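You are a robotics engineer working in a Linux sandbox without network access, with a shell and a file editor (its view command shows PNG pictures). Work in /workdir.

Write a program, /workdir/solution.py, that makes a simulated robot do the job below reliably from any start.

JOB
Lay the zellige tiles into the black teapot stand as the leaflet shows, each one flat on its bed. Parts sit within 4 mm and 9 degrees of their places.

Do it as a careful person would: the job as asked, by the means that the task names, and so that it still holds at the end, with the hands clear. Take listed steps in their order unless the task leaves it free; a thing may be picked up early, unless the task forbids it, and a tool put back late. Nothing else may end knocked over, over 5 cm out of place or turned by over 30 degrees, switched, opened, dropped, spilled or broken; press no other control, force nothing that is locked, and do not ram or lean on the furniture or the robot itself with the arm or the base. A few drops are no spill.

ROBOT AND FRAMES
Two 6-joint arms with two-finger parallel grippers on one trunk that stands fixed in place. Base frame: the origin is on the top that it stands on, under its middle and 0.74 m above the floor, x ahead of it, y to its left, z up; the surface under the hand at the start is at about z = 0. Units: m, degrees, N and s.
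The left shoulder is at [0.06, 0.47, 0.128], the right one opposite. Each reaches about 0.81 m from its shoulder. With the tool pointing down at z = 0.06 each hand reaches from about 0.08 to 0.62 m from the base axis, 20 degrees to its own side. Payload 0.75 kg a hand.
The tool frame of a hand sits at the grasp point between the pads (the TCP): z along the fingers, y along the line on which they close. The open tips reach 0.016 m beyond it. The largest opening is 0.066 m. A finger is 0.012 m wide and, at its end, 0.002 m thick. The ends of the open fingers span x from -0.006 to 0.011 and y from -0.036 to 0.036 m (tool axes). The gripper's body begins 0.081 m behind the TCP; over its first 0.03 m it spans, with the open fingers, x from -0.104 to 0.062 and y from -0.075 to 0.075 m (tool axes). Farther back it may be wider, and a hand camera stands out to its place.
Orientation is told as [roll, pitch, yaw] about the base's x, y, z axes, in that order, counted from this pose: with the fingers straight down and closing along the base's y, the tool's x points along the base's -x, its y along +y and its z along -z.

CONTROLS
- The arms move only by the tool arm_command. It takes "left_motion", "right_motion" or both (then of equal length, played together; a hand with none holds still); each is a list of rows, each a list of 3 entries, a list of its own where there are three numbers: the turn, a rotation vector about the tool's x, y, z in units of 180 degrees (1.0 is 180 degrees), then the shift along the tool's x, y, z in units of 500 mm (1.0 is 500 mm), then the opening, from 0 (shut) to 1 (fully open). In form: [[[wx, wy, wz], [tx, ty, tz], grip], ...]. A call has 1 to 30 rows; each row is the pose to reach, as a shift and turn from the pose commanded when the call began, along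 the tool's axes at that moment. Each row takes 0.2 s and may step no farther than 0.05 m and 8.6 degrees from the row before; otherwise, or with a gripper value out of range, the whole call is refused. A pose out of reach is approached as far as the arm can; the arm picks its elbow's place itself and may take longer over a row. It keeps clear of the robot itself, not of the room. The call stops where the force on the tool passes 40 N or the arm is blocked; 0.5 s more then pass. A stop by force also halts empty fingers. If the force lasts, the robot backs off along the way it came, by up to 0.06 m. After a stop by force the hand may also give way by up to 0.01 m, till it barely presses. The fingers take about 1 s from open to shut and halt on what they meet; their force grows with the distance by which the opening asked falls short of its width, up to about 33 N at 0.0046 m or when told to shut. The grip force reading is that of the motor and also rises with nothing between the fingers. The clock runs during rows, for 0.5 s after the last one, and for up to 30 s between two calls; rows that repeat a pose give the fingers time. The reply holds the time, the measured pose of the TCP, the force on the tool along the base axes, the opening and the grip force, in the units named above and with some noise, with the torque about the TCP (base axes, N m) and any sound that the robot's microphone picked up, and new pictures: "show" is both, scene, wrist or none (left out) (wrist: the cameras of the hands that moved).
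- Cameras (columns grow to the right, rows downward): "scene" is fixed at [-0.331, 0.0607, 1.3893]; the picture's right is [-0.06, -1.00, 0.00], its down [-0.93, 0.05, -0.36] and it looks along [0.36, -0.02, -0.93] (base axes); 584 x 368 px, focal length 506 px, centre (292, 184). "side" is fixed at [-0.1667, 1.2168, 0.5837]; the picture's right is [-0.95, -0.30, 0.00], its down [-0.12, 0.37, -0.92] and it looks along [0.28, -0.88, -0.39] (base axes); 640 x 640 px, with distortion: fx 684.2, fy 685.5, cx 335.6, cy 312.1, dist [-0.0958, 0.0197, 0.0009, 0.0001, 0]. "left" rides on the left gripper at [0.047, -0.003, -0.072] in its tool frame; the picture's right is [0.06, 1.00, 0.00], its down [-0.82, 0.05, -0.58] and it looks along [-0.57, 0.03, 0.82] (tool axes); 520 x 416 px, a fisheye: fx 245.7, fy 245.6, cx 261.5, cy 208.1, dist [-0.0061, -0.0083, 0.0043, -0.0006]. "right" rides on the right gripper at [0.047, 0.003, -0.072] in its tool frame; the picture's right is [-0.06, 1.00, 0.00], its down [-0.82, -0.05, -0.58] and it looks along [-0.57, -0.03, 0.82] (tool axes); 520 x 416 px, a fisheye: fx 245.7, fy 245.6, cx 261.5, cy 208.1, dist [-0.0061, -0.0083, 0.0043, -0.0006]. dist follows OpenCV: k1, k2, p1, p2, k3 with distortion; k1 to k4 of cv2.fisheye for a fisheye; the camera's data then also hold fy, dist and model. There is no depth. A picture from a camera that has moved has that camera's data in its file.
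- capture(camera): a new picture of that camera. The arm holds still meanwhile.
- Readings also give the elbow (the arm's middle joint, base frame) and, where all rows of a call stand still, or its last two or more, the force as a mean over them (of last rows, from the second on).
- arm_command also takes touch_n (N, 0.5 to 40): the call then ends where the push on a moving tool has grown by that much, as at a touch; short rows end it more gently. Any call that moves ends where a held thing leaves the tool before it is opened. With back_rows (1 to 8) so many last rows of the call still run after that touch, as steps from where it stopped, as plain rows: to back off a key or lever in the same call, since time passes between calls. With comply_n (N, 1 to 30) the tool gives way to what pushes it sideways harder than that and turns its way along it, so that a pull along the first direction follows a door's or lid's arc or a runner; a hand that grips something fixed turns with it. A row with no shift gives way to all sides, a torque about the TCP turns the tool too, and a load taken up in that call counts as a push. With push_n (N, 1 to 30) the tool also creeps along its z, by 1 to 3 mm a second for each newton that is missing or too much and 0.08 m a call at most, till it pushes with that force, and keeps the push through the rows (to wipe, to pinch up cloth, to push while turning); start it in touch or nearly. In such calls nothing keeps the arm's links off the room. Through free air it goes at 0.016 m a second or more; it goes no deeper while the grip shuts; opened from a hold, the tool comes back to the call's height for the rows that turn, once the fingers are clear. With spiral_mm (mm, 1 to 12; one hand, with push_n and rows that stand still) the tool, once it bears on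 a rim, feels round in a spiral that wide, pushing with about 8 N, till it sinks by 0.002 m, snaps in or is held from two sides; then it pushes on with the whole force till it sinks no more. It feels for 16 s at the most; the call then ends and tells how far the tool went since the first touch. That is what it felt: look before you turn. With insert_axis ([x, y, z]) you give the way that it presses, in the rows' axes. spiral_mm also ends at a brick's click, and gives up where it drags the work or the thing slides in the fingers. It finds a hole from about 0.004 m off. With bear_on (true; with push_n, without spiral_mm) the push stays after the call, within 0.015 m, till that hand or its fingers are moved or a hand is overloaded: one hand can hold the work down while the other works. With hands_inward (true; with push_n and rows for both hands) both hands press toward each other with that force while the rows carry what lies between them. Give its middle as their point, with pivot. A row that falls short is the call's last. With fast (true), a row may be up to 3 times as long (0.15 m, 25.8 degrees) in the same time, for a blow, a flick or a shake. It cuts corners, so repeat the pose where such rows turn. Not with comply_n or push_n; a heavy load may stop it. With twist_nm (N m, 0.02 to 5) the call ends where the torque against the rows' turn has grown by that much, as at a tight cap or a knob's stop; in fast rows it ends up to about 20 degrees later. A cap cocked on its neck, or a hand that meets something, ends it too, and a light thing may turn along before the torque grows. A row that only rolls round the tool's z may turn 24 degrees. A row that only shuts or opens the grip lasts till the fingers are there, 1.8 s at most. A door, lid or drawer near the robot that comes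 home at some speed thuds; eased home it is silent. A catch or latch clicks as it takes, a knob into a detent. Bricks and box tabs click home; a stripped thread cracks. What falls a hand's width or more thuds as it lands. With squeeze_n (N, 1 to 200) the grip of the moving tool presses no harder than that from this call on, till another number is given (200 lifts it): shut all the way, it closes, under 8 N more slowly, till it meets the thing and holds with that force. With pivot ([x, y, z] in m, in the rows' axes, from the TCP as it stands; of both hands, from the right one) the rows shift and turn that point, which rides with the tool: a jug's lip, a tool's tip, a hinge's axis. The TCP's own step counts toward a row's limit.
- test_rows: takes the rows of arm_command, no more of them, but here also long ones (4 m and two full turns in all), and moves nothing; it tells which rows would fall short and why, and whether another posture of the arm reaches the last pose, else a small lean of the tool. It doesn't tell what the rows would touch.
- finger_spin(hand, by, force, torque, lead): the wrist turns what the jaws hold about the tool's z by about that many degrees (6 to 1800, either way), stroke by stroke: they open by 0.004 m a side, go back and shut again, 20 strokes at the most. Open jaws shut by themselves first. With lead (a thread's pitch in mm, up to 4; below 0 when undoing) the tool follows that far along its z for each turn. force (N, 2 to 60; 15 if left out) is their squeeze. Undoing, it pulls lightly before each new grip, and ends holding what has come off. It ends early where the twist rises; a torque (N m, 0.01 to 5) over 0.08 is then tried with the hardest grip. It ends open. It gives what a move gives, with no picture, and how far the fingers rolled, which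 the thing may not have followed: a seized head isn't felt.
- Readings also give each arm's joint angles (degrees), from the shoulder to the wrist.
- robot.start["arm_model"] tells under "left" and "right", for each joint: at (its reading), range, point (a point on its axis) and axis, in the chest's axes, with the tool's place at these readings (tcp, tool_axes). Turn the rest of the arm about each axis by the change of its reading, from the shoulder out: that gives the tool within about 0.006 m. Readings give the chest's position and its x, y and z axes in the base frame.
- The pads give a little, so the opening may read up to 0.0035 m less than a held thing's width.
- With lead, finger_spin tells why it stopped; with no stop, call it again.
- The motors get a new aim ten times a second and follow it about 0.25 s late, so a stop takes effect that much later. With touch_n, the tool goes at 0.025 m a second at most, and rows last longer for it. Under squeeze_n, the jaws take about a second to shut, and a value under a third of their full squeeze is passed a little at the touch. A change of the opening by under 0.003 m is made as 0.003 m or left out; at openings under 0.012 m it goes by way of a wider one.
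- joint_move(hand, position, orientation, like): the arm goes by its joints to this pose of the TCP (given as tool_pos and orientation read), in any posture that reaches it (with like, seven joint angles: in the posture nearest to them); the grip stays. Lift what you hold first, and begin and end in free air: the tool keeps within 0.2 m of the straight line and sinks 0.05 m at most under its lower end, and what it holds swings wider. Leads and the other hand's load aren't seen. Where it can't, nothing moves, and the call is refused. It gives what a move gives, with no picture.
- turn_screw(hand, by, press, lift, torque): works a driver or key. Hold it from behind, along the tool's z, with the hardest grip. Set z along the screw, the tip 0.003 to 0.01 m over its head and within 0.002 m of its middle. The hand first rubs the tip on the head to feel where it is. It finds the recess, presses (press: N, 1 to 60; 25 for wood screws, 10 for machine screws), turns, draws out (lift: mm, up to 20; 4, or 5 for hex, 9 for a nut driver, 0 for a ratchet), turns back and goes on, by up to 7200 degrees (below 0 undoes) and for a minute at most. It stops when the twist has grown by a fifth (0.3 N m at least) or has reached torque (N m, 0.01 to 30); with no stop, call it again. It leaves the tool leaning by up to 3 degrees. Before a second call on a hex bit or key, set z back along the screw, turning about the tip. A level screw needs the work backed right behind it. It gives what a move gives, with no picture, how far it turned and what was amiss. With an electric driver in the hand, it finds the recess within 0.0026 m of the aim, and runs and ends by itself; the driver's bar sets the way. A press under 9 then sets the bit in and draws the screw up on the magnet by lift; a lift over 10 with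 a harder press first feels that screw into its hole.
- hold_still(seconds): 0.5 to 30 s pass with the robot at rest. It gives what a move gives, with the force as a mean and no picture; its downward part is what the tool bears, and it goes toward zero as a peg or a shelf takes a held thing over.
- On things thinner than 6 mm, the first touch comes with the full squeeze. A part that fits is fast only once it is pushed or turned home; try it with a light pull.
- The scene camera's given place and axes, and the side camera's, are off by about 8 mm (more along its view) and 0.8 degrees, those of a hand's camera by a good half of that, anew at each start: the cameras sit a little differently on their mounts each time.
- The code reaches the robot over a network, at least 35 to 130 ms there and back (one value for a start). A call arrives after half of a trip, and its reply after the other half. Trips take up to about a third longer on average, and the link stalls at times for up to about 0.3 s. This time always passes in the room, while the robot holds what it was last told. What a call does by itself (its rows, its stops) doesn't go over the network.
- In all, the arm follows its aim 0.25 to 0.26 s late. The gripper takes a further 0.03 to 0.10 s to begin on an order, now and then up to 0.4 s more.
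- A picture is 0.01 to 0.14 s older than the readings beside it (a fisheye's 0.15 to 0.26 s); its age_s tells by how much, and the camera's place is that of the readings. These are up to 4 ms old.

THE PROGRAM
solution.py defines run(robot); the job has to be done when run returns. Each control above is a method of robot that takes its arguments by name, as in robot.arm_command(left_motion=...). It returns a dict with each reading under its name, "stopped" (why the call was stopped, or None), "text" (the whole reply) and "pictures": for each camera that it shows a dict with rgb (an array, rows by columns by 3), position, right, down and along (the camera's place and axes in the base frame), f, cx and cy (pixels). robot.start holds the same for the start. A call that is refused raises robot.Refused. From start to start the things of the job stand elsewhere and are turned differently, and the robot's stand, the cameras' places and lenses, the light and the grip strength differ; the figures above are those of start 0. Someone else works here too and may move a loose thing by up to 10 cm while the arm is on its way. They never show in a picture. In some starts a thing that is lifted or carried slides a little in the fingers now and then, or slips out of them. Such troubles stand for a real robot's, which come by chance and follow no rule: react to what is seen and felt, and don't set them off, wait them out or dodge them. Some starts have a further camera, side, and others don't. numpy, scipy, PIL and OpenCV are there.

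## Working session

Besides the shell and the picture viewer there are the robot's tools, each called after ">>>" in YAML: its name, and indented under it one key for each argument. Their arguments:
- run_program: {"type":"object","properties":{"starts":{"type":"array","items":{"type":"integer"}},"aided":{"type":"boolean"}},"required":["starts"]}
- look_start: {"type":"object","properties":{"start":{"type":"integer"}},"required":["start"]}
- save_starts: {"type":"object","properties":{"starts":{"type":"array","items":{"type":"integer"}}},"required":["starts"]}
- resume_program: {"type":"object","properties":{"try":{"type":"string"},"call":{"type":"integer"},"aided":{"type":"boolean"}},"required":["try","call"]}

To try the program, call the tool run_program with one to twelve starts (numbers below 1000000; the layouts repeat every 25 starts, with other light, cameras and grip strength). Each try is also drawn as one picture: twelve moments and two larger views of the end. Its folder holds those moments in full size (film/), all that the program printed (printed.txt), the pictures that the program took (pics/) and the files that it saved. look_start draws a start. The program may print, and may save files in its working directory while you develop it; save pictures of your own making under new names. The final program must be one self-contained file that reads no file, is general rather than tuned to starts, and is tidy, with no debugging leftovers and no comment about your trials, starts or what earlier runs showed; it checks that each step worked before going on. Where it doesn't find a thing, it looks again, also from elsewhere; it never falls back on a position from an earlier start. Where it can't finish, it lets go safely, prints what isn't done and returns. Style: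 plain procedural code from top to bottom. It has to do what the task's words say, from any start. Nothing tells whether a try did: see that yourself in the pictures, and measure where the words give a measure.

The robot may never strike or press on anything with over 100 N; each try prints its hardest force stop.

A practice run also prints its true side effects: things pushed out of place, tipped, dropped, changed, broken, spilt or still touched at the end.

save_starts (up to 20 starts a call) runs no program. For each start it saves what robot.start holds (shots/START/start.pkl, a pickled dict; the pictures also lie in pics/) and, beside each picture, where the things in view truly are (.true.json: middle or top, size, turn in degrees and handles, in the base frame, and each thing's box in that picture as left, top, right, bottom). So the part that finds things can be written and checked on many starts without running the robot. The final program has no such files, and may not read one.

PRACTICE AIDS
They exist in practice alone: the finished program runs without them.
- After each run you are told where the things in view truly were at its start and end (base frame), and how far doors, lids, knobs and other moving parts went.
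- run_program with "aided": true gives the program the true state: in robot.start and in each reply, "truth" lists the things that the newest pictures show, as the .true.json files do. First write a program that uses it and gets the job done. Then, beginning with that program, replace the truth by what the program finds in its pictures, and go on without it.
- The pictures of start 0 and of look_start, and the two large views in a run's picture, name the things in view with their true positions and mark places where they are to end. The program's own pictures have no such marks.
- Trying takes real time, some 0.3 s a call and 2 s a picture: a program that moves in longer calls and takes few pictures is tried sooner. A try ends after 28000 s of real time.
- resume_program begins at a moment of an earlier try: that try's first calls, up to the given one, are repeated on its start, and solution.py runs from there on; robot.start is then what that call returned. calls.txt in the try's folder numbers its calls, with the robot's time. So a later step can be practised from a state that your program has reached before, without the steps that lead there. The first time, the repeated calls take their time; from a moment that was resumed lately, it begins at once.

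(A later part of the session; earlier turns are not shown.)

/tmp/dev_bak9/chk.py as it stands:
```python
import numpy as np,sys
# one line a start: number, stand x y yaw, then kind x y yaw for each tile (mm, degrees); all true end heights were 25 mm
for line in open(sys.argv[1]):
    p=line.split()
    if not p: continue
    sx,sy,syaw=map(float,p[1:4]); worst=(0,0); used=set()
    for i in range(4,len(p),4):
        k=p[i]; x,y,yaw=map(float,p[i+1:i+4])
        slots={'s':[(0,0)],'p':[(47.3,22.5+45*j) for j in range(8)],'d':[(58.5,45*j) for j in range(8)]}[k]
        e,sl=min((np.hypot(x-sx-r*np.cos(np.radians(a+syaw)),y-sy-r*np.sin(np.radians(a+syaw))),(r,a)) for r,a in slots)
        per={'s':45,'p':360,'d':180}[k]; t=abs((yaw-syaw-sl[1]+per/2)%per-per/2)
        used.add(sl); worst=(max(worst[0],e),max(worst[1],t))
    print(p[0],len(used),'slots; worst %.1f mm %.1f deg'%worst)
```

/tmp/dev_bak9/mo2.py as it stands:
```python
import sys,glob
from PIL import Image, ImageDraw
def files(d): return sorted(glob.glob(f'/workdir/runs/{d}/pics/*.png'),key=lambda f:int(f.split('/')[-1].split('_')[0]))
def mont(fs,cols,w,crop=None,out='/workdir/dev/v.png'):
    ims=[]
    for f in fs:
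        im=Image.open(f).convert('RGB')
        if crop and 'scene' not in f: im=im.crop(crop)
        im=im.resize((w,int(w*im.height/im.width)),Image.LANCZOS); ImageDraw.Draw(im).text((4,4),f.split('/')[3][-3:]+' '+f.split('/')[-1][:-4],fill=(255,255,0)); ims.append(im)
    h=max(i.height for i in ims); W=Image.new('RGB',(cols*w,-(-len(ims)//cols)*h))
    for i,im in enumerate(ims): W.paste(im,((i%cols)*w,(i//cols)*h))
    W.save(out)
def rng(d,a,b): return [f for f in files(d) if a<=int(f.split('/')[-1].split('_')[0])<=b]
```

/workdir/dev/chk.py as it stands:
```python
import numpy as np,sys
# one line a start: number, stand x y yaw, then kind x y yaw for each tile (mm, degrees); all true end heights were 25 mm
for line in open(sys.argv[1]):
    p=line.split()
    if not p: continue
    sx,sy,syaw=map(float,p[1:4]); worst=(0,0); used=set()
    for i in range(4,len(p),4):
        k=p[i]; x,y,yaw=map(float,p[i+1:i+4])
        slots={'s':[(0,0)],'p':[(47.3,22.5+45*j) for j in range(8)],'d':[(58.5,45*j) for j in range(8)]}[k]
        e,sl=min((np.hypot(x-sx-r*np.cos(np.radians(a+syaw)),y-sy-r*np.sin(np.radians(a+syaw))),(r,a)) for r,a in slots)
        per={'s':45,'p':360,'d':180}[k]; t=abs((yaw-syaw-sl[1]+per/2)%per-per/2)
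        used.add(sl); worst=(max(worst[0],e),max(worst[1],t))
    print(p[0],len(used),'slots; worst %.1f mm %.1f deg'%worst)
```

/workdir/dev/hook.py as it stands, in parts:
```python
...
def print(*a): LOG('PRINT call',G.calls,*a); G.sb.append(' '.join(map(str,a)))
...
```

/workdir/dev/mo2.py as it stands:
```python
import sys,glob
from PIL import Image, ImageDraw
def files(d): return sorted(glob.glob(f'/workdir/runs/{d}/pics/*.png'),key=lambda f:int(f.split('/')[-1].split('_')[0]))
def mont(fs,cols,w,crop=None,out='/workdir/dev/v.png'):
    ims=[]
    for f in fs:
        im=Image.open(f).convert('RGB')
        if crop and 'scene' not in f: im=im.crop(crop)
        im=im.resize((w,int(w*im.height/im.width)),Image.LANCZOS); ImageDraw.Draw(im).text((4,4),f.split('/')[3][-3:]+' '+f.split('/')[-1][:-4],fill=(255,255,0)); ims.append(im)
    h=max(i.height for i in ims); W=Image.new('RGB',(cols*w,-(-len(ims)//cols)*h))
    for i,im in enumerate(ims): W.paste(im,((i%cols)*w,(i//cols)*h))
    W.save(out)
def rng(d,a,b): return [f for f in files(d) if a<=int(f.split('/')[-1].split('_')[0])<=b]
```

View /workdir/dev/v.png

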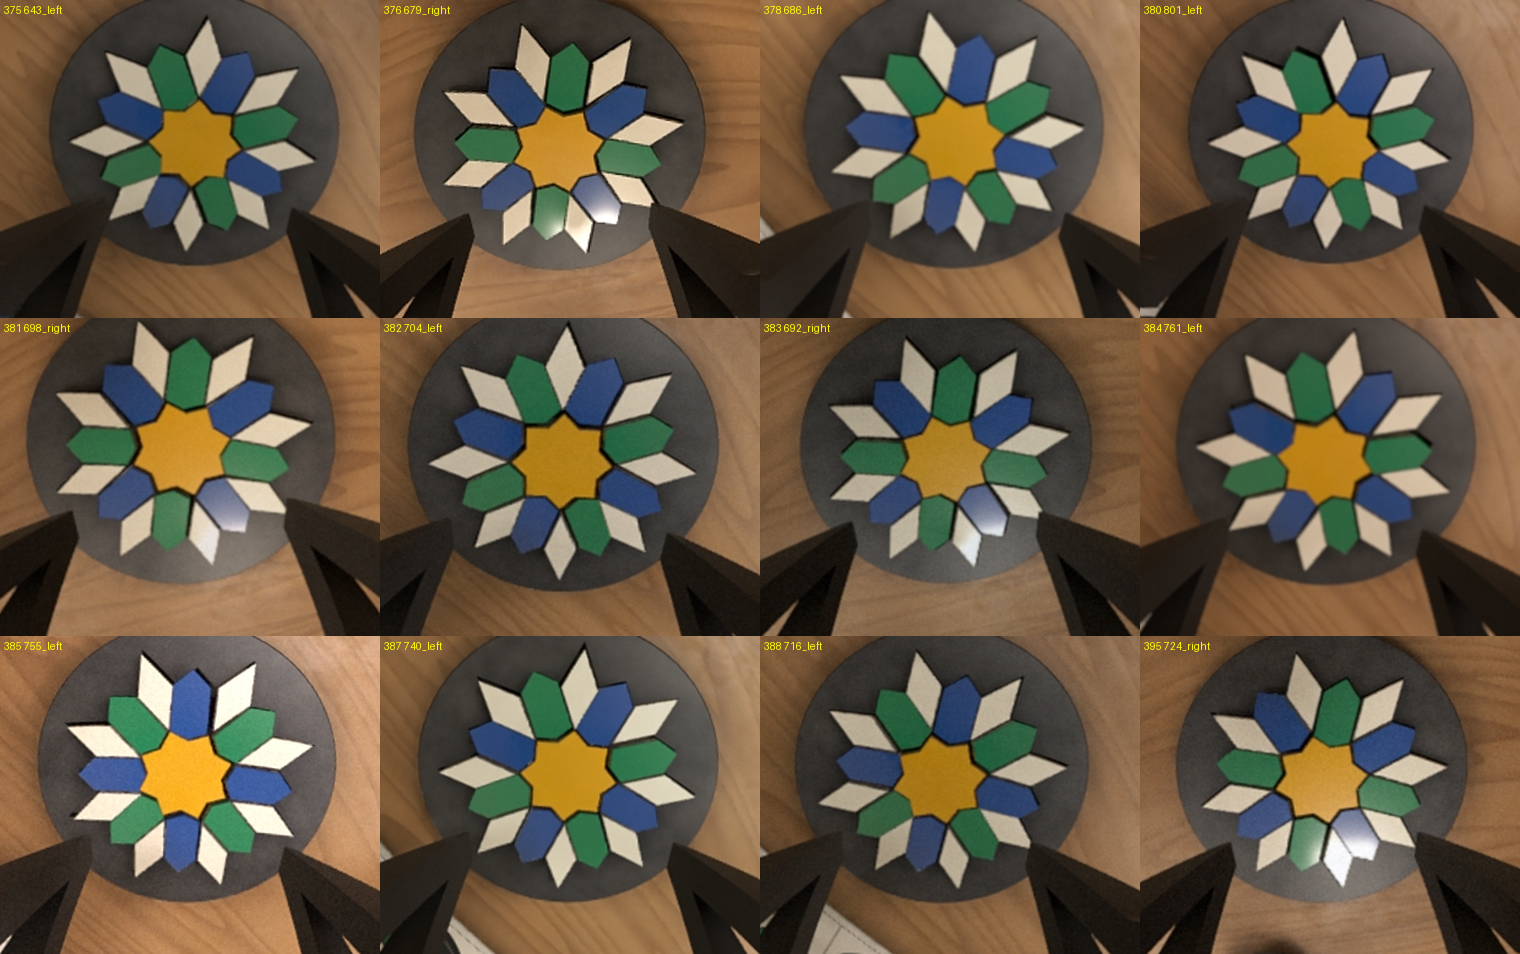

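View /workdir/runs/051_start387/film.png

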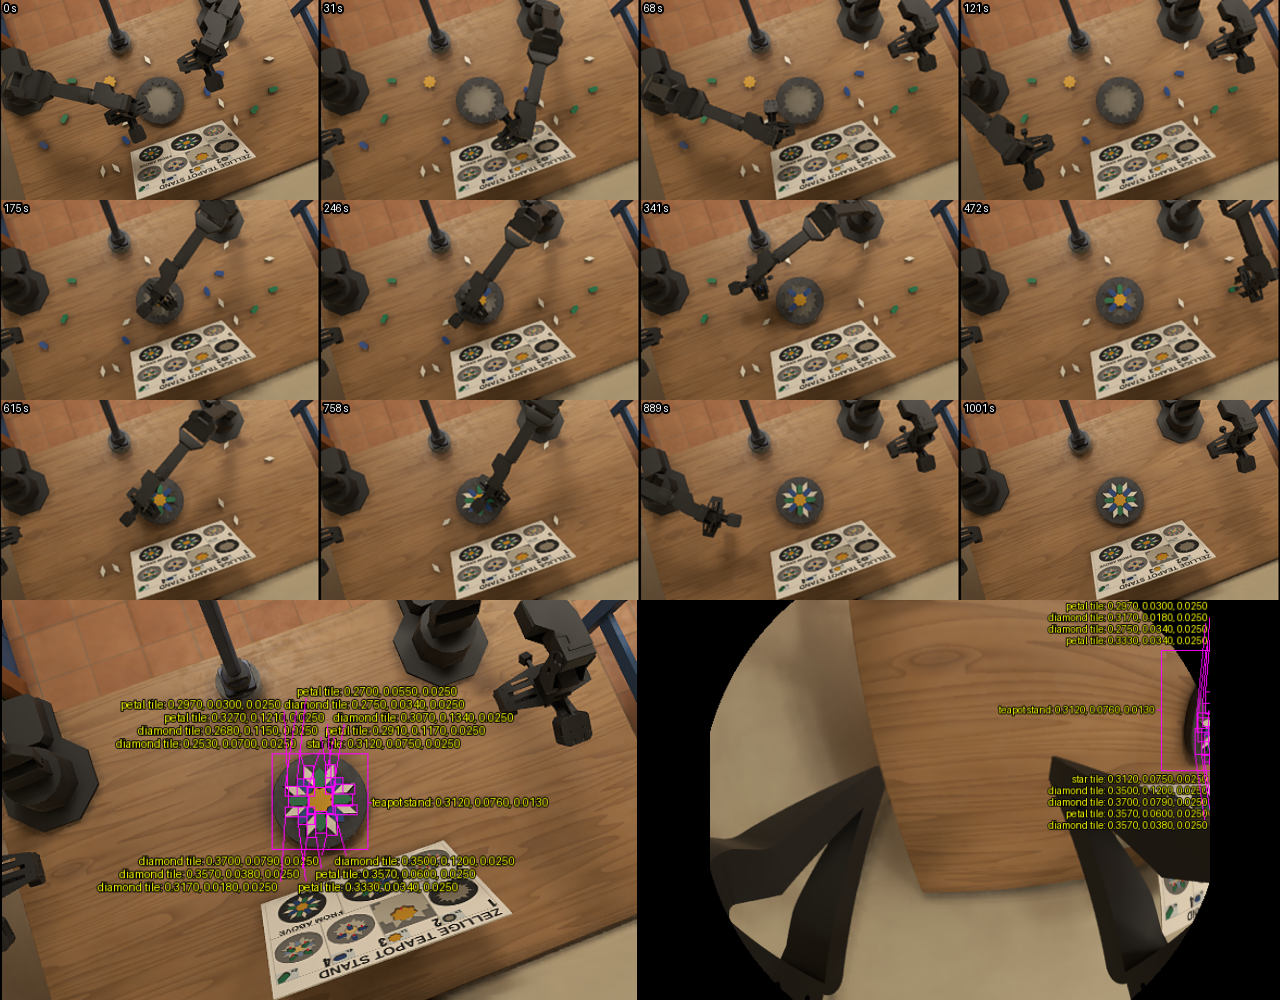

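```bash
cd /workdir/dev; cat > t45.py <<'E'
import glob,re,numpy as np
np.set_printoptions(precision=2,suppress=True,linewidth=200)
first={};rows=[]
for d in sorted(glob.glob('/workdir/runs/04[078]_*')+glob.glob('/workdir/runs/039_*')):
    try: L=open(d+'/log.txt').read().split('\n')
    except: continue
    f={};last={}
    for l in L:
        m=re.match(r' SEATED (\d) (\w+) (\w+) (\d+) \[(.*?)\] \S+ \S+ \w\((\S+?),(\S+?),(\S+?)d',l)
        if m:
            key=(m[3],int(m[4])); v=(np.array(m[5].split(),float)[[0,1,5]],np.array([m[6],m[7],m[8]],float))
            if m[1]=='1': f[key]=v
            else: last[key]=v
    for k in f:
        if k in last: rows.append((d[-12:],k,f[k],last[k]))
for kind in ('star','blue','green','white'):
    R=[r for r in rows if r[1][0]==kind]
    a=np.array([r[2][1] for r in R]);b=np.array([r[3][1] for r in R])
    print(kind,len(R),'laid mean',a.mean(0),'sd',a.std(0),'| end mean',b.mean(0),'sd',b.std(0),'max',np.hypot(*a[:,:2].T).max(),np.hypot(*b[:,:2].T).max())
for r in rows:
    if np.hypot(*r[3][1][:2])>2.4: print(r[0],r[1],'laid meas',r[2][0],'true',r[2][1],'end meas',r[3][0],'true',r[3][1])
E
python t45.py
```

```text
star 23 laid mean [ 0.27 -0.13  0.04] sd [0.53 1.11 0.36] | end mean [-0.17  0.1   0.26] sd [0.54 0.61 0.99] max 2.23606797749979 1.4212670403551897
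blue 69 laid mean [0.03 0.14 0.14] sd [0.86 0.7  0.52] | end mean [-0.02  0.1   0.22] sd [0.79 0.72 0.87] max 2.0024984394500787 2.2671568097509267
green 69 laid mean [-0.09  0.04  0.29] sd [0.9  0.81 0.59] | end mean [-0.37  0.01  0.48] sd [0.92 0.95 0.88] max 2.3194827009486403 3.3286633954186473
white 184 laid mean [0.1  0.05 0.12] sd [0.9  0.85 0.96] | end mean [0.11 0.04 0.12] sd [0.91 0.84 0.95] max 3.1400636936215163 3.1400636936215163
039_start309 ('white', 225) laid meas [ 2.8 -0.2  0.5] true [ 3.  -0.7  0. ] end meas [2.3 0.2 0.4] true [ 3.  -0.7  0. ]
047_start112 ('white', 180) laid meas [-2.2 -1.8 -2.2] true [-2.5 -1.9 -2. ] end meas [-2.2 -1.4 -2.1] true [-2.5 -1.9 -2. ]
047_start137 ('green', 68) laid meas [ 0.2  0.2 -1.1] true [-0.8 -0.3 -0. ] end meas [-0.4  2.4  0.3] true [-0.8  2.9 -0. ]
047_start333 ('green', 158) laid meas [-0.3  0.1 -0.9] true [-0.7 -0.2 -0. ] end meas [-0.8 -2.1  0. ] true [-1.8 -2.8  0. ]
048_start108 ('green', 337) laid meas [-0.5 -1.9 -0.3] true [ 0.1 -2.  -0. ] end meas [-1.2 -2.1  0.4] true [-0.8 -2.4  1. ]
```

>>> run_program:
  starts: [377,379,386,389,390,391,392,393,394,396,397,398]

```text
start 377: the program ran to its end; ended at 929 s after 626 calls; force stops 0; side effects: none; picture: runs/052_start377/film.png
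truly, at the start (base frame, m): teapot stand middle [0.285, 0.0, 0.013], turned -90.0 degrees; star tile middle [0.276, -0.221, 0.008], turned 91.0 degrees; petal tile middle [0.298, 0.162, 0.008], turned 24.0 degrees; diamond tile middle [0.168, -0.141, 0.008], turned -8.0 degrees; diamond tile middle [0.199, 0.322, 0.008], turned -31.0 degrees; petal tile middle [0.179, 0.145, 0.008], turned 50.0 degrees; diamond tile middle [0.432, -0.436, 0.008], turned -158.0 degrees; diamond tile middle [0.228, -0.33, 0.008], turned -127.0 degrees; diamond tile middle [0.338, 0.364, 0.008], turned 74.0 degrees; petal tile middle [0.092, -0.102, 0.008], turned -69.0 degrees; diamond tile middle [0.432, -0.007, 0.008], turned -132.0 degrees; petal tile middle [0.16, 0.241, 0.008], turned -154.0 degrees; diamond tile middle [0.388, -0.206, 0.008], turned -68.0 degrees; diamond tile middle [0.294, -0.348, 0.008], turned -113.0 degrees; petal tile middle [0.354, -0.135, 0.008], turned -16.0 degrees; petal tile middle [0.323, -0.505, 0.008], turned -150.0 degrees
truly, at the end (base frame, m): teapot stand middle [0.285, 0.0, 0.013], turned -90.0 degrees; star tile middle [0.285, 0.001, 0.025], turned 134.0 degrees; petal tile middle [0.328, 0.017, 0.025], turned 22.0 degrees; diamond tile middle [0.342, 0.0, 0.025], turned 0.0 degrees; diamond tile middle [0.245, 0.041, 0.025], turned -46.0 degrees; petal tile middle [0.242, 0.018, 0.025], turned 157.0 degrees; diamond tile middle [0.244, -0.042, 0.025], turned -136.0 degrees; diamond tile middle [0.227, 0.001, 0.025], turned -179.0 degrees; diamond tile middle [0.284, 0.058, 0.025], turned 90.0 degrees; petal tile middle [0.268, -0.044, 0.025], turned -113.0 degrees; diamond tile middle [0.327, 0.041, 0.025], turned -135.0 degrees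; petal tile middle [0.267, 0.045, 0.025], turned 112.0 degrees; diamond tile middle [0.326, -0.042, 0.025], turned -45.0 degrees; diamond tile middle [0.285, -0.059, 0.025], turned -90.0 degrees; petal tile middle [0.327, -0.018, 0.025], turned -23.0 degrees; petal tile middle [0.242, -0.019, 0.025], turned -158.0 degrees
All tiles are laid and seated.

start 379: the program ran to its end; ended at 950 s after 665 calls; force stops 0; side effects: none; picture: runs/052_start379/film.png
truly, at the start (base frame, m): teapot stand middle [0.285, 0.1, 0.013], turned -90.0 degrees; star tile middle [0.137, -0.053, 0.008], turned 5.0 degrees; petal tile middle [0.267, 0.279, 0.008], turned 21.0 degrees; diamond tile middle [0.373, 0.578, 0.008], turned 118.0 degrees; diamond tile middle [0.553, 0.5, 0.008], turned 53.0 degrees; petal tile middle [0.057, 0.131, 0.008], turned 104.0 degrees; diamond tile middle [0.336, -0.303, 0.008], turned 67.0 degrees; diamond tile middle [0.45, -0.266, 0.008], turned -85.0 degrees; diamond tile middle [0.376, 0.256, 0.008], turned -140.0 degrees; petal tile middle [0.458, -0.175, 0.008], turned 44.0 degrees; diamond tile middle [0.169, 0.378, 0.008], turned -169.0 degrees; petal tile middle [0.215, 0.605, 0.008], turned 150.0 degrees; diamond tile middle [0.366, -0.158, 0.008], turned 52.0 degrees; diamond tile middle [0.061, -0.123, 0.008], turned 94.0 degrees; petal tile middle [0.282, -0.21, 0.008], turned -147.0 degrees; petal tile middle [0.235, -0.124, 0.008], turned -41.0 degrees
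truly, at the end (base frame, m): teapot stand middle [0.285, 0.1, 0.013], turned -90.0 degrees; star tile middle [0.285, 0.1, 0.025], turned 1.0 degrees; petal tile middle [0.303, 0.056, 0.025], turned -68.0 degrees; diamond tile middle [0.285, 0.158, 0.025], turned 88.0 degrees; diamond tile middle [0.326, 0.059, 0.025], turned -46.0 degrees; petal tile middle [0.241, 0.118, 0.025], turned 158.0 degrees; diamond tile middle [0.285, 0.041, 0.025], turned 90.0 degrees; diamond tile middle [0.244, 0.057, 0.025], turned -135.0 degrees; diamond tile middle [0.244, 0.142, 0.025], turned 135.0 degrees; petal tile middle [0.303, 0.144, 0.025], turned 66.0 degrees; diamond tile middle [0.326, 0.142, 0.025], turned -135.0 degrees; petal tile middle [0.328, 0.119, 0.025], turned 22.0 degrees; diamond tile middle [0.227, 0.1, 0.025], turned 1.0 degrees; diamond tile middle [0.341, 0.099, 0.025], turned 175.0 degrees; petal tile middle [0.267, 0.056, 0.025], turned -115.0 degrees; petal tile middle [0.266, 0.145, 0.025], turned 112.0 degrees
All tiles are laid and seated.

start 386: the program ran to its end; ended at 828 s after 583 calls; force stops 0; side effects: none; picture: runs/052_start386/film.png
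truly, at the start (base frame, m): teapot stand middle [0.31, -0.029, 0.013], turned -95.0 degrees; star tile middle [0.444, -0.214, 0.008], turned -172.0 degrees; petal tile middle [0.299, 0.232, 0.008], turned -129.0 degrees; diamond tile middle [0.404, 0.328, 0.008], turned -32.0 degrees; diamond tile middle [0.142, -0.041, 0.008], turned -125.0 degrees; petal tile middle [0.267, 0.435, 0.008], turned -65.0 degrees; diamond tile middle [0.575, -0.323, 0.008], turned -147.0 degrees; diamond tile middle [0.043, -0.17, 0.008], turned 167.0 degrees; diamond tile middle [0.309, 0.371, 0.008], turned 23.0 degrees; petal tile middle [0.205, -0.189, 0.008], turned 174.0 degrees; diamond tile middle [0.454, 0.145, 0.008], turned -73.0 degrees; petal tile middle [0.454, 0.483, 0.008], turned -145.0 degrees; diamond tile middle [0.408, -0.398, 0.008], turned -10.0 degrees; diamond tile middle [0.123, -0.244, 0.008], turned 31.0 degrees; petal tile middle [0.32, -0.368, 0.008], turned -85.0 degrees; petal tile middle [0.287, -0.204, 0.008], turned -83.0 degrees
truly, at the end (base frame, m): teapot stand middle [0.31, -0.029, 0.013], turned -95.0 degrees; star tile middle [0.31, -0.029, 0.025], turned 175.0 degrees; petal tile middle [0.356, -0.014, 0.025], turned 17.0 degrees; diamond tile middle [0.314, 0.029, 0.025], turned -96.0 degrees; diamond tile middle [0.367, -0.034, 0.025], turned 175.0 degrees; petal tile middle [0.268, -0.009, 0.025], turned 152.0 degrees; diamond tile middle [0.25, -0.024, 0.025], turned 174.0 degrees; diamond tile middle [0.346, -0.075, 0.025], turned 132.0 degrees; diamond tile middle [0.272, 0.015, 0.025], turned -53.0 degrees; petal tile middle [0.353, -0.05, 0.025], turned -27.0 degrees; diamond tile middle [0.355, 0.009, 0.025], turned -141.0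 degrees; petal tile middle [0.295, 0.016, 0.025], turned 107.0 degrees; diamond tile middle [0.266, -0.066, 0.025], turned 38.0 degrees; diamond tile middle [0.305, -0.087, 0.025], turned 85.0 degrees; petal tile middle [0.288, -0.072, 0.025], turned -118.0 degrees; petal tile middle [0.264, -0.043, 0.025], turned -163.0 degrees
All tiles are laid and seated.

start 389: the program ran to its end; ended at 911 s after 640 calls; force stops 0; side effects: none; picture: runs/052_start389/film.png
truly, at the start (base frame, m): teapot stand middle [0.228, -0.001, 0.013], turned -168.0 degrees; star tile middle [0.034, -0.322, 0.008], turned -24.0 degrees; petal tile middle [0.323, 0.193, 0.008], turned 138.0 degrees; diamond tile middle [0.333, 0.373, 0.008], turned -94.0 degrees; diamond tile middle [0.396, -0.02, 0.008], turned -91.0 degrees; petal tile middle [0.475, 0.414, 0.008], turned -44.0 degrees; diamond tile middle [0.209, -0.178, 0.008], turned 102.0 degrees; diamond tile middle [0.364, -0.198, 0.008], turned -86.0 degrees; diamond tile middle [0.194, 0.299, 0.008], turned 128.0 degrees; petal tile middle [0.15, -0.216, 0.008], turned 177.0 degrees; diamond tile middle [0.207, 0.188, 0.008], turned 19.0 degrees; petal tile middle [0.255, 0.614, 0.008], turned -37.0 degrees; diamond tile middle [0.052, 0.085, 0.008], turned -57.0 degrees; diamond tile middle [-0.035, -0.106, 0.008], turned 9.0 degrees; petal tile middle [0.284, -0.357, 0.008], turned -59.0 degrees; petal tile middle [0.244, -0.259, 0.008], turned 70.0 degrees
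truly, at the end (base frame, m): teapot stand middle [0.228, -0.001, 0.013], turned -168.0 degrees; star tile middle [0.227, 0.0, 0.025], turned -77.0 degrees; petal tile middle [0.203, 0.039, 0.025], turned 125.0 degrees; diamond tile middle [0.216, 0.057, 0.025], turned -77.0 degrees; diamond tile middle [0.285, 0.013, 0.025], turned -167.0 degrees; petal tile middle [0.22, -0.048, 0.025], turned -100.0 degrees; diamond tile middle [0.196, -0.05, 0.025], turned 57.0 degrees; diamond tile middle [0.24, -0.058, 0.025], turned -78.0 degrees; diamond tile middle [0.178, 0.032, 0.025], turned 147.0 degrees; petal tile middle [0.181, 0.009, 0.025], turned 169.0 degrees; diamond tile middle [0.277, -0.032, 0.025], turned -32.0 degrees; petal tile middle [0.255, -0.041, 0.025], turned -55.0 degrees; diamond tile middle [0.259, 0.049, 0.025], turned -122.0 degrees; diamond tile middle [0.171, -0.012, 0.025], turned -168.0 degrees; petal tile middle [0.236, 0.047, 0.025], turned 79.0 degrees; petal tile middle [0.267, 0.027, 0.025], turned 36.0 degrees
Setback: the blue tile is not where it was.
Setback: the left arm has no clear way.
All tiles are laid and seated.

start 390: the program ran to its end; ended at 1018 s after 710 calls; force stops 0; side effects: none; picture: runs/052_start390/film.png
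truly, at the start (base frame, m): teapot stand middle [0.285, 0.1, 0.013], turned -90.0 degrees; star tile middle [0.092, -0.265, 0.008], turned -31.0 degrees; petal tile middle [0.378, 0.476, 0.008], turned -174.0 degrees; diamond tile middle [0.295, 0.371, 0.008], turned 3.0 degrees; diamond tile middle [0.212, 0.363, 0.008], turned -129.0 degrees; petal tile middle [0.415, 0.263, 0.008], turned 172.0 degrees; diamond tile middle [0.381, -0.276, 0.008], turned -43.0 degrees; diamond tile middle [0.108, 0.093, 0.008], turned -95.0 degrees; diamond tile middle [0.242, 0.423, 0.008], turned 11.0 degrees; petal tile middle [0.515, -0.171, 0.008], turned 93.0 degrees; diamond tile middle [0.105, 0.271, 0.008], turned 77.0 degrees; petal tile middle [0.313, 0.447, 0.008], turned -83.0 degrees; diamond tile middle [0.385, -0.159, 0.008], turned -45.0 degrees; diamond tile middle [0.401, -0.045, 0.008], turned 149.0 degrees; petal tile middle [0.343, -0.357, 0.008], turned -171.0 degrees; petal tile middle [0.221, -0.064, 0.008], turned -47.0 degrees
truly, at the end (base frame, m): teapot stand middle [0.285, 0.1, 0.013], turned -90.0 degrees; star tile middle [0.284, 0.1, 0.025], turned -91.0 degrees; petal tile middle [0.267, 0.144, 0.025], turned 113.0 degrees; diamond tile middle [0.244, 0.141, 0.025], turned -45.0 degrees; diamond tile middle [0.344, 0.1, 0.025], turned 0.0 degrees; petal tile middle [0.267, 0.056, 0.025], turned -113.0 degrees; diamond tile middle [0.245, 0.058, 0.025], turned 46.0 degrees; diamond tile middle [0.286, 0.041, 0.025], turned -90.0 degrees; diamond tile middle [0.327, 0.058, 0.025], turned -45.0 degrees; petal tile middle [0.303, 0.144, 0.025], turned 68.0 degrees; diamond tile middle [0.285, 0.159, 0.025], turned 90.0 degrees; petal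 tile middle [0.329, 0.118, 0.025], turned 23.0 degrees; diamond tile middle [0.225, 0.1, 0.025], turned 1.0 degrees; diamond tile middle [0.326, 0.142, 0.025], turned -134.0 degrees; petal tile middle [0.327, 0.083, 0.025], turned -22.0 degrees; petal tile middle [0.302, 0.056, 0.025], turned -68.0 degrees
Setback: the green tile sits badly in the fingers.
All tiles are laid and seated.

start 391: the program ran to its end; ended at 1052 s after 727 calls; force stops 0; side effects: none; picture: runs/052_start391/film.png
truly, at the start (base frame, m): teapot stand middle [0.272, -0.129, 0.013], turned -84.0 degrees; star tile middle [0.464, -0.245, 0.008], turned -64.0 degrees; petal tile middle [0.129, 0.074, 0.008], turned 93.0 degrees; diamond tile middle [0.078, 0.115, 0.008], turned -108.0 degrees; diamond tile middle [0.362, 0.041, 0.008], turned -180.0 degrees; petal tile middle [0.145, 0.35, 0.008], turned 0.0 degrees; diamond tile middle [0.32, -0.525, 0.008], turned 84.0 degrees; diamond tile middle [0.055, -0.104, 0.008], turned 100.0 degrees; diamond tile middle [0.197, 0.063, 0.008], turned 170.0 degrees; petal tile middle [0.217, -0.597, 0.008], turned 131.0 degrees; diamond tile middle [0.316, 0.188, 0.008], turned -80.0 degrees; petal tile middle [0.313, 0.285, 0.008], turned 125.0 degrees; diamond tile middle [0.468, 0.005, 0.008], turned 158.0 degrees; diamond tile middle [0.426, -0.478, 0.008], turned 92.0 degrees; petal tile middle [0.273, -0.442, 0.008], turned -33.0 degrees; petal tile middle [0.469, -0.352, 0.008], turned -12.0 degrees
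truly, at the end (base frame, m): teapot stand middle [0.272, -0.129, 0.013], turned -84.0 degrees; star tile middle [0.273, -0.129, 0.025], turned -38.0 degrees; petal tile middle [0.314, -0.107, 0.025], turned 28.0 degrees; diamond tile middle [0.214, -0.133, 0.025], turned -174.0 degrees; diamond tile middle [0.279, -0.188, 0.025], turned -84.0 degrees; petal tile middle [0.227, -0.116, 0.025], turned 163.0 degrees; diamond tile middle [0.331, -0.123, 0.025], turned -175.0 degrees; diamond tile middle [0.267, -0.071, 0.025], turned 96.0 degrees; diamond tile middle [0.235, -0.174, 0.025], turned -130.0 degrees; petal tile middle [0.259, -0.174, 0.025], turned -107.0 degrees; diamond tile middle [0.226, -0.092, 0.025], turned -40.0 degrees; petal tile middle [0.295, -0.171, 0.025], turned -62.0 degrees; diamond tile middle [0.318, -0.167, 0.025], turned 140.0 degrees; diamond tile middle [0.311, -0.083, 0.025], turned -129.0 degrees; petal tile middle [0.317, -0.144, 0.025], turned -17.0 degrees; petal tile middle [0.25, -0.088, 0.025], turned 117.0 degrees
All tiles are laid and seated.

start 392: the program ran to its end; ended at 890 s after 627 calls; force stops 0; side effects: none; picture: runs/052_start392/film.png
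truly, at the start (base frame, m): teapot stand middle [0.286, -0.106, 0.013], turned -90.0 degrees; star tile middle [0.237, -0.541, 0.008], turned 38.0 degrees; petal tile middle [0.483, 0.27, 0.008], turned 144.0 degrees; diamond tile middle [0.347, -0.28, 0.008], turned -103.0 degrees; diamond tile middle [0.246, 0.053, 0.008], turned 130.0 degrees; petal tile middle [0.365, 0.405, 0.008], turned 53.0 degrees; diamond tile middle [0.523, -0.424, 0.008], turned 114.0 degrees; diamond tile middle [0.106, -0.099, 0.008], turned 5.0 degrees; diamond tile middle [0.235, 0.135, 0.008], turned -40.0 degrees; petal tile middle [0.225, -0.259, 0.008], turned 174.0 degrees; diamond tile middle [0.342, 0.08, 0.008], turned 32.0 degrees; petal tile middle [0.275, 0.355, 0.008], turned -10.0 degrees; diamond tile middle [0.425, -0.034, 0.008], turned -108.0 degrees; diamond tile middle [0.456, -0.24, 0.008], turned -167.0 degrees; petal tile middle [0.375, -0.534, 0.008], turned -19.0 degrees; petal tile middle [0.243, -0.453, 0.008], turned -126.0 degrees
truly, at the end (base frame, m): teapot stand middle [0.286, -0.106, 0.013], turned -90.0 degrees; star tile middle [0.287, -0.106, 0.025], turned 90.0 degrees; petal tile middle [0.268, -0.061, 0.025], turned 113.0 degrees; diamond tile middle [0.286, -0.047, 0.025], turned -91.0 degrees; diamond tile middle [0.286, -0.164, 0.025], turned 90.0 degrees; petal tile middle [0.244, -0.087, 0.025], turned 156.0 degrees; diamond tile middle [0.344, -0.105, 0.025], turned 180.0 degrees; diamond tile middle [0.245, -0.147, 0.025], turned 46.0 degrees; diamond tile middle [0.245, -0.064, 0.025], turned -46.0 degrees; petal tile middle [0.268, -0.15, 0.025], turned -111.0 degrees; diamond tile middle [0.327, -0.148, 0.025], turned -44.0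 degrees; petal tile middle [0.329, -0.089, 0.025], turned 23.0 degrees; diamond tile middle [0.228, -0.106, 0.025], turned -180.0 degrees; diamond tile middle [0.327, -0.065, 0.025], turned -136.0 degrees; petal tile middle [0.305, -0.061, 0.025], turned 68.0 degrees; petal tile middle [0.304, -0.15, 0.025], turned -68.0 degrees
All tiles are laid and seated.

start 393: the program ran to its end; ended at 960 s after 646 calls; force stops 0; side effects: none; picture: runs/052_start393/film.png
truly, at the start (base frame, m): teapot stand middle [0.268, 0.041, 0.013], turned 89.0 degrees; star tile middle [0.553, -0.219, 0.008], turned 76.0 degrees; petal tile middle [0.117, 0.348, 0.008], turned 144.0 degrees; diamond tile middle [0.515, 0.481, 0.008], turned 158.0 degrees; diamond tile middle [0.373, 0.425, 0.008], turned 40.0 degrees; petal tile middle [0.386, 0.252, 0.008], turned 28.0 degrees; diamond tile middle [0.466, -0.24, 0.008], turned 151.0 degrees; diamond tile middle [0.432, 0.022, 0.008], turned -151.0 degrees; diamond tile middle [0.28, 0.321, 0.008], turned -127.0 degrees; petal tile middle [0.237, -0.212, 0.008], turned -137.0 degrees; diamond tile middle [0.233, 0.462, 0.008], turned 106.0 degrees; petal tile middle [0.218, 0.279, 0.008], turned -6.0 degrees; diamond tile middle [0.436, -0.455, 0.008], turned 96.0 degrees; diamond tile middle [0.267, -0.362, 0.008], turned 106.0 degrees; petal tile middle [0.365, -0.177, 0.008], turned 134.0 degrees; petal tile middle [0.301, -0.183, 0.008], turned 39.0 degrees
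truly, at the end (base frame, m): teapot stand middle [0.268, 0.041, 0.013], turned 89.0 degrees; star tile middle [0.267, 0.042, 0.025], turned 136.0 degrees; petal tile middle [0.311, 0.059, 0.025], turned 22.0 degrees; diamond tile middle [0.269, 0.1, 0.025], turned 89.0 degrees; diamond tile middle [0.228, 0.083, 0.025], turned -46.0 degrees; petal tile middle [0.309, 0.024, 0.025], turned -23.0 degrees; diamond tile middle [0.209, 0.042, 0.025], turned 180.0 degrees; diamond tile middle [0.323, 0.041, 0.025], turned 180.0 degrees; diamond tile middle [0.307, -0.001, 0.025], turned 134.0 degrees; petal tile middle [0.249, -0.002, 0.025], turned -113.0 degrees; diamond tile middle [0.308, 0.082, 0.025], turned -134.0 degrees; petal tile middle [0.285, -0.002, 0.025], turned -68.0 degrees; diamond tile middle [0.226, -0.002, 0.025], turned -137.0 degrees; diamond tile middle [0.266, -0.017, 0.025], turned 89.0 degrees; petal tile middle [0.285, 0.086, 0.025], turned 67.0 degrees; petal tile middle [0.224, 0.022, 0.025], turned -158.0 degrees
All tiles are laid and seated.

start 394: the program ran to its end; ended at 870 s after 607 calls; force stops 0; side effects: none; picture: runs/052_start394/film.png
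truly, at the start (base frame, m): teapot stand middle [0.277, -0.004, 0.013], turned -93.0 degrees; star tile middle [0.32, -0.202, 0.008], turned -81.0 degrees; petal tile middle [0.26, 0.524, 0.008], turned -118.0 degrees; diamond tile middle [0.429, -0.048, 0.008], turned -99.0 degrees; diamond tile middle [0.218, 0.241, 0.008], turned 168.0 degrees; petal tile middle [0.333, 0.238, 0.008], turned 74.0 degrees; diamond tile middle [0.311, -0.296, 0.008], turned 130.0 degrees; diamond tile middle [0.245, 0.147, 0.008], turned -155.0 degrees; diamond tile middle [0.222, 0.382, 0.008], turned 58.0 degrees; petal tile middle [0.398, -0.416, 0.008], turned 90.0 degrees; diamond tile middle [0.308, 0.45, 0.008], turned -83.0 degrees; petal tile middle [0.192, 0.299, 0.008], turned 92.0 degrees; diamond tile middle [0.407, -0.213, 0.008], turned 159.0 degrees; diamond tile middle [0.417, -0.52, 0.008], turned -78.0 degrees; petal tile middle [0.218, -0.184, 0.008], turned 78.0 degrees; petal tile middle [0.09, -0.249, 0.008], turned -90.0 degrees
truly, at the end (base frame, m): teapot stand middle [0.277, -0.004, 0.013], turned -93.0 degrees; star tile middle [0.277, -0.004, 0.025], turned -48.0 degrees; petal tile middle [0.262, 0.04, 0.025], turned 110.0 degrees; diamond tile middle [0.317, -0.047, 0.025], turned -46.0 degrees; diamond tile middle [0.219, -0.002, 0.025], turned 178.0 degrees; petal tile middle [0.296, 0.039, 0.025], turned 66.0 degrees; diamond tile middle [0.274, -0.063, 0.025], turned 88.0 degrees; diamond tile middle [0.239, 0.039, 0.025], turned 133.0 degrees; diamond tile middle [0.32, 0.035, 0.025], turned -137.0 degrees; petal tile middle [0.258, -0.047, 0.025], turned -115.0 degrees; diamond tile middle [0.28, 0.055, 0.025], turned -92.0 degrees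; petal tile middle [0.233, -0.021, 0.025], turned -160.0 degrees; diamond tile middle [0.336, -0.007, 0.025], turned 178.0 degrees; diamond tile middle [0.235, -0.044, 0.025], turned 41.0 degrees; petal tile middle [0.235, 0.016, 0.025], turned 154.0 degrees; petal tile middle [0.294, -0.05, 0.025], turned -70.0 degrees
All tiles are laid and seated.

start 396: the program ran to its end; ended at 924 s after 653 calls; force stops 0; side effects: none; picture: runs/052_start396/film.png
truly, at the start (base frame, m): teapot stand middle [0.285, 0.05, 0.013], turned -90.0 degrees; star tile middle [0.106, -0.157, 0.008], turned 156.0 degrees; petal tile middle [0.07, 0.32, 0.008], turned -120.0 degrees; diamond tile middle [0.076, 0.084, 0.008], turned 115.0 degrees; diamond tile middle [0.447, 0.159, 0.008], turned -60.0 degrees; petal tile middle [0.29, 0.361, 0.008], turned -4.0 degrees; diamond tile middle [0.49, -0.261, 0.008], turned -23.0 degrees; diamond tile middle [0.41, -0.165, 0.008], turned -44.0 degrees; diamond tile middle [0.228, 0.278, 0.008], turned -160.0 degrees; petal tile middle [0.168, -0.256, 0.008], turned 110.0 degrees; diamond tile middle [0.485, 0.223, 0.008], turned -153.0 degrees; petal tile middle [0.328, 0.185, 0.008], turned -178.0 degrees; diamond tile middle [0.315, -0.37, 0.008], turned 72.0 degrees; diamond tile middle [0.483, 0.085, 0.008], turned -16.0 degrees; petal tile middle [0.317, -0.218, 0.008], turned 0.0 degrees; petal tile middle [0.103, -0.033, 0.008], turned -9.0 degrees
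truly, at the end (base frame, m): teapot stand middle [0.285, 0.05, 0.013], turned -90.0 degrees; star tile middle [0.285, 0.05, 0.025], turned 135.0 degrees; petal tile middle [0.329, 0.069, 0.025], turned 23.0 degrees; diamond tile middle [0.284, 0.11, 0.025], turned 90.0 degrees; diamond tile middle [0.325, 0.01, 0.025], turned -45.0 degrees; petal tile middle [0.328, 0.032, 0.025], turned -23.0 degrees; diamond tile middle [0.244, 0.008, 0.025], turned 45.0 degrees; diamond tile middle [0.228, 0.049, 0.025], turned 1.0 degrees; diamond tile middle [0.243, 0.092, 0.025], turned 136.0 degrees; petal tile middle [0.267, 0.007, 0.025], turned -111.0 degrees; diamond tile middle [0.328, 0.092, 0.025], turned 44.0 degrees; petal tile middle [0.266, 0.094, 0.025], turned 112.0 degrees; diamond tile middle [0.284, -0.009, 0.025], turned 91.0 degrees; diamond tile middle [0.344, 0.051, 0.025], turned 1.0 degrees; petal tile middle [0.303, 0.093, 0.025], turned 68.0 degrees; petal tile middle [0.303, 0.006, 0.025], turned -66.0 degrees
Setback: the blue tile is not where it was.
All tiles are laid and seated.

start 397: the program ran to its end; ended at 863 s after 622 calls; force stops 0; side effects: none; picture: runs/052_start397/film.png
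truly, at the start (base frame, m): teapot stand middle [0.285, 0.0, 0.013], turned -90.0 degrees; star tile middle [0.209, -0.222, 0.008], turned -149.0 degrees; petal tile middle [0.166, 0.327, 0.008], turned 31.0 degrees; diamond tile middle [0.458, -0.009, 0.008], turned -122.0 degrees; diamond tile middle [0.383, 0.234, 0.008], turned 29.0 degrees; petal tile middle [0.355, 0.15, 0.008], turned 44.0 degrees; diamond tile middle [0.113, -0.276, 0.008], turned 165.0 degrees; diamond tile middle [0.261, 0.173, 0.008], turned -11.0 degrees; diamond tile middle [0.182, 0.218, 0.008], turned 136.0 degrees; petal tile middle [0.294, -0.275, 0.008], turned -92.0 degrees; diamond tile middle [0.28, 0.499, 0.008], turned -43.0 degrees; petal tile middle [0.28, 0.352, 0.008], turned -139.0 degrees; diamond tile middle [0.34, -0.181, 0.008], turned 135.0 degrees; diamond tile middle [0.393, -0.328, 0.008], turned -149.0 degrees; petal tile middle [0.113, 0.11, 0.008], turned -163.0 degrees; petal tile middle [0.466, -0.274, 0.008], turned 45.0 degrees
truly, at the end (base frame, m): teapot stand middle [0.285, 0.0, 0.013], turned -90.0 degrees; star tile middle [0.285, 0.001, 0.025], turned -134.0 degrees; petal tile middle [0.302, -0.042, 0.025], turned -68.0 degrees; diamond tile middle [0.325, 0.042, 0.025], turned -135.0 degrees; diamond tile middle [0.226, 0.0, 0.025], turned 0.0 degrees; petal tile middle [0.33, -0.017, 0.025], turned -22.0 degrees; diamond tile middle [0.244, -0.042, 0.025], turned -134.0 degrees; diamond tile middle [0.242, 0.042, 0.025], turned -46.0 degrees; diamond tile middle [0.345, 0.0, 0.025], turned -179.0 degrees; petal tile middle [0.267, -0.044, 0.025], turned -113.0 degrees; diamond tile middle [0.285, 0.059, 0.025], turned -90.0 degrees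; petal tile middle [0.266, 0.045, 0.025], turned 112.0 degrees; diamond tile middle [0.326, -0.043, 0.025], turned 135.0 degrees; diamond tile middle [0.284, -0.059, 0.025], turned -89.0 degrees; petal tile middle [0.302, 0.044, 0.025], turned 67.0 degrees; petal tile middle [0.327, 0.02, 0.025], turned 23.0 degrees
Setback: the blue tile is not where it was.
All tiles are laid and seated.

start 398: the program ran to its end; ended at 1096 s after 722 calls; force stops 0; side effects: none; picture: runs/052_start398/film.png
truly, at the start (base frame, m): teapot stand middle [0.253, -0.011, 0.013], turned 49.0 degrees; star tile middle [0.183, -0.328, 0.008], turned -174.0 degrees; petal tile middle [0.058, 0.308, 0.008], turned -92.0 degrees; diamond tile middle [0.409, 0.288, 0.008], turned 124.0 degrees; diamond tile middle [0.107, 0.234, 0.008], turned -100.0 degrees; petal tile middle [0.269, 0.204, 0.008], turned 4.0 degrees; diamond tile middle [0.362, -0.456, 0.008], turned -139.0 degrees; diamond tile middle [0.35, -0.33, 0.008], turned -33.0 degrees; diamond tile middle [0.322, 0.37, 0.008], turned 132.0 degrees; petal tile middle [0.217, -0.464, 0.008], turned -77.0 degrees; diamond tile middle [0.234, 0.443, 0.008], turned -166.0 degrees; petal tile middle [0.334, 0.454, 0.008], turned 81.0 degrees; diamond tile middle [0.302, -0.531, 0.008], turned -10.0 degrees; diamond tile middle [0.189, -0.232, 0.008], turned -172.0 degrees; petal tile middle [0.015, -0.214, 0.008], turned -110.0 degrees; petal tile middle [0.444, -0.367, 0.008], turned -43.0 degrees
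truly, at the end (base frame, m): teapot stand middle [0.253, -0.011, 0.013], turned 49.0 degrees; star tile middle [0.252, -0.01, 0.025], turned -176.0 degrees; petal tile middle [0.274, -0.054, 0.025], turned -62.0 degrees; diamond tile middle [0.291, 0.034, 0.025], turned 48.0 degrees; diamond tile middle [0.21, 0.027, 0.025], turned -42.0 degrees; petal tile middle [0.296, -0.026, 0.025], turned -18.0 degrees; diamond tile middle [0.258, -0.07, 0.025], turned -85.0 degrees; diamond tile middle [0.195, -0.016, 0.025], turned 4.0 degrees; diamond tile middle [0.248, 0.048, 0.025], turned 97.0 degrees; petal tile middle [0.208, 0.003, 0.025], turned 162.0 degrees; diamond tile middle [0.216, -0.056, 0.025], turned 50.0 degrees; petal tile middle [0.232, 0.031, 0.025], turned 117.0 degrees; diamond tile middle [0.311, -0.007, 0.025], turned 5.0 degrees; diamond tile middle [0.297, -0.049, 0.025], turned 142.0 degrees; petal tile middle [0.238, -0.057, 0.025], turned -109.0 degrees; petal tile middle [0.21, -0.033, 0.025], turned -152.0 degrees
All tiles are laid and seated.
```

```bash
cd /workdir/dev; cat > r52.txt <<'E'
377 285 0 -90 s 285 1 134 p 328 17 22 d 342 0 0 d 245 41 -46 p 242 18 157 d 244 -42 -136 d 227 1 -179 d 284 58 90 p 268 -44 -113 d 327 41 -135 p 267 45 112 d 326 -42 -45 d 285 -59 -90 p 327 -18 -23 p 242 -19 -158
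379 285 100 -90 s 285 100 1 p 303 56 -68 d 285 158 88 d 326 59 -46 p 241 118 158 d 285 41 90 d 244 57 -135 d 244 142 135 p 303 144 66 d 326 142 -135 p 328 119 22 d 227 100 1 d 341 99 175 p 267 56 -115 p 266 145 112
386 310 -29 -95 s 310 -29 175 p 356 -14 17 d 314 29 -96 d 367 -34 175 p 268 -9 152 d 250 -24 174 d 346 -75 132 d 272 15 -53 p 353 -50 -27 d 355 9 -141 p 295 16 107 d 266 -66 38 d 305 -87 85 p 288 -72 -118 p 264 -43 -163
389 228 -1 -168 s 227 0 -77 p 203 39 125 d 216 57 -77 d 285 13 -167 p 220 -48 -100 d 196 -50 57 d 240 -58 -78 d 178 32 147 p 181 9 169 d 277 -32 -32 p 255 -41 -55 d 259 49 -122 d 171 -12 -168 p 236 47 79 p 267 27 36
390 285 100 -90 s 284 100 -91 p 267 144 113 d 244 141 -45 d 344 100 0 p 267 56 -113 d 245 58 46 d 286 41 -90 d 327 58 -45 p 303 144 68 d 285 159 90 p 329 118 23 d 225 100 1 d 326 142 -134 p 327 83 -22 p 302 56 -68
391 272 -129 -84 s 273 -129 -38 p 314 -107 28 d 214 -133 -174 d 279 -188 -84 p 227 -116 163 d 331 -123 -175 d 267 -71 96 d 235 -174 -130 p 259 -174 -107 d 226 -92 -40 p 295 -171 -62 d 318 -167 140 d 311 -83 -129 p 317 -144 -17 p 250 -88 117
392 286 -106 -90 s 287 -106 90 p 268 -61 113 d 286 -47 -91 d 286 -164 90 p 244 -87 156 d 344 -105 180 d 245 -147 46 d 245 -64 -46 p 268 -150 -111 d 327 -148 -44 p 329 -89 23 d 228 -106 -180 d 327 -65 -136 p 305 -61 68 p 304 -150 -68
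393 268 41 89 s 267 42 136 p 311 59 22 d 269 100 89 d 228 83 -46 p 309 24 -23 d 209 42 180 d 323 41 180 d 307 -1 134 p 249 -2 -113 d 308 82 -134 p 285 -2 -68 d 226 -2 -137 d 266 -17 89 p 285 86 67 p 224 22 -158
394 277 -4 -93 s 277 -4 -48 p 262 40 110 d 317 -47 -46 d 219 -2 178 p 296 39 66 d 274 -63 88 d 239 39 133 d 320 35 -137 p 258 -47 -115 d 280 55 -92 p 233 -21 -160 d 336 -7 178 d 235 -44 41 p 235 16 154 p 294 -50 -70
396 285 50 -90 s 285 50 135 p 329 69 23 d 284 110 90 d 325 10 -45 p 328 32 -23 d 244 8 45 d 228 49 1 d 243 92 136 p 267 7 -111 d 328 92 44 p 266 94 112 d 284 -9 91 d 344 51 1 p 303 93 68 p 303 6 -66
397 285 0 -90 s 285 1 -134 p 302 -42 -68 d 325 42 -135 d 226 0 0 p 330 -17 -22 d 244 -42 -134 d 242 42 -46 d 345 0 -179 p 267 -44 -113 d 285 59 -90 p 266 45 112 d 326 -43 135 d 284 -59 -89 p 302 44 67 p 327 20 23
398 253 -11 49 s 252 -10 -176 p 274 -54 -62 d 291 34 48 d 210 27 -42 p 296 -26 -18 d 258 -70 -85 d 195 -16 4 d 248 48 97 p 208 3 162 d 216 -56 50 p 232 31 117 d 311 -7 5 d 297 -49 142 p 238 -57 -109 p 210 -33 -152
E
python chk.py r52.txt; python - <<'E'
from mo2 import *
ds=[d.split('/')[-1] for d in sorted(glob.glob('/workdir/runs/052_*'))]
mont([files(d)[-1] for d in ds],4,380,crop=(110,0,420,260))
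E
cp /workdir/solution.py /tmp/final_v4.py; cp -r /workdir/dev /tmp/dev_bak11 2>/dev/null
```

```text
377 15 slots; worst 1.7 mm 1.0 deg
379 15 slots; worst 2.7 mm 5.0 deg
386 15 slots; worst 2.0 mm 3.0 deg
389 15 slots; worst 2.1 mm 1.5 deg
390 15 slots; worst 2.0 mm 1.0 deg
391 15 slots; worst 2.2 mm 1.5 deg
392 15 slots; worst 1.9 mm 1.5 deg
393 15 slots; worst 3.6 mm 2.0 deg
394 15 slots; worst 1.9 mm 2.0 deg
396 15 slots; worst 1.9 mm 1.5 deg
397 15 slots; worst 2.5 mm 1.0 deg
398 15 slots; worst 1.9 mm 3.0 deg
```

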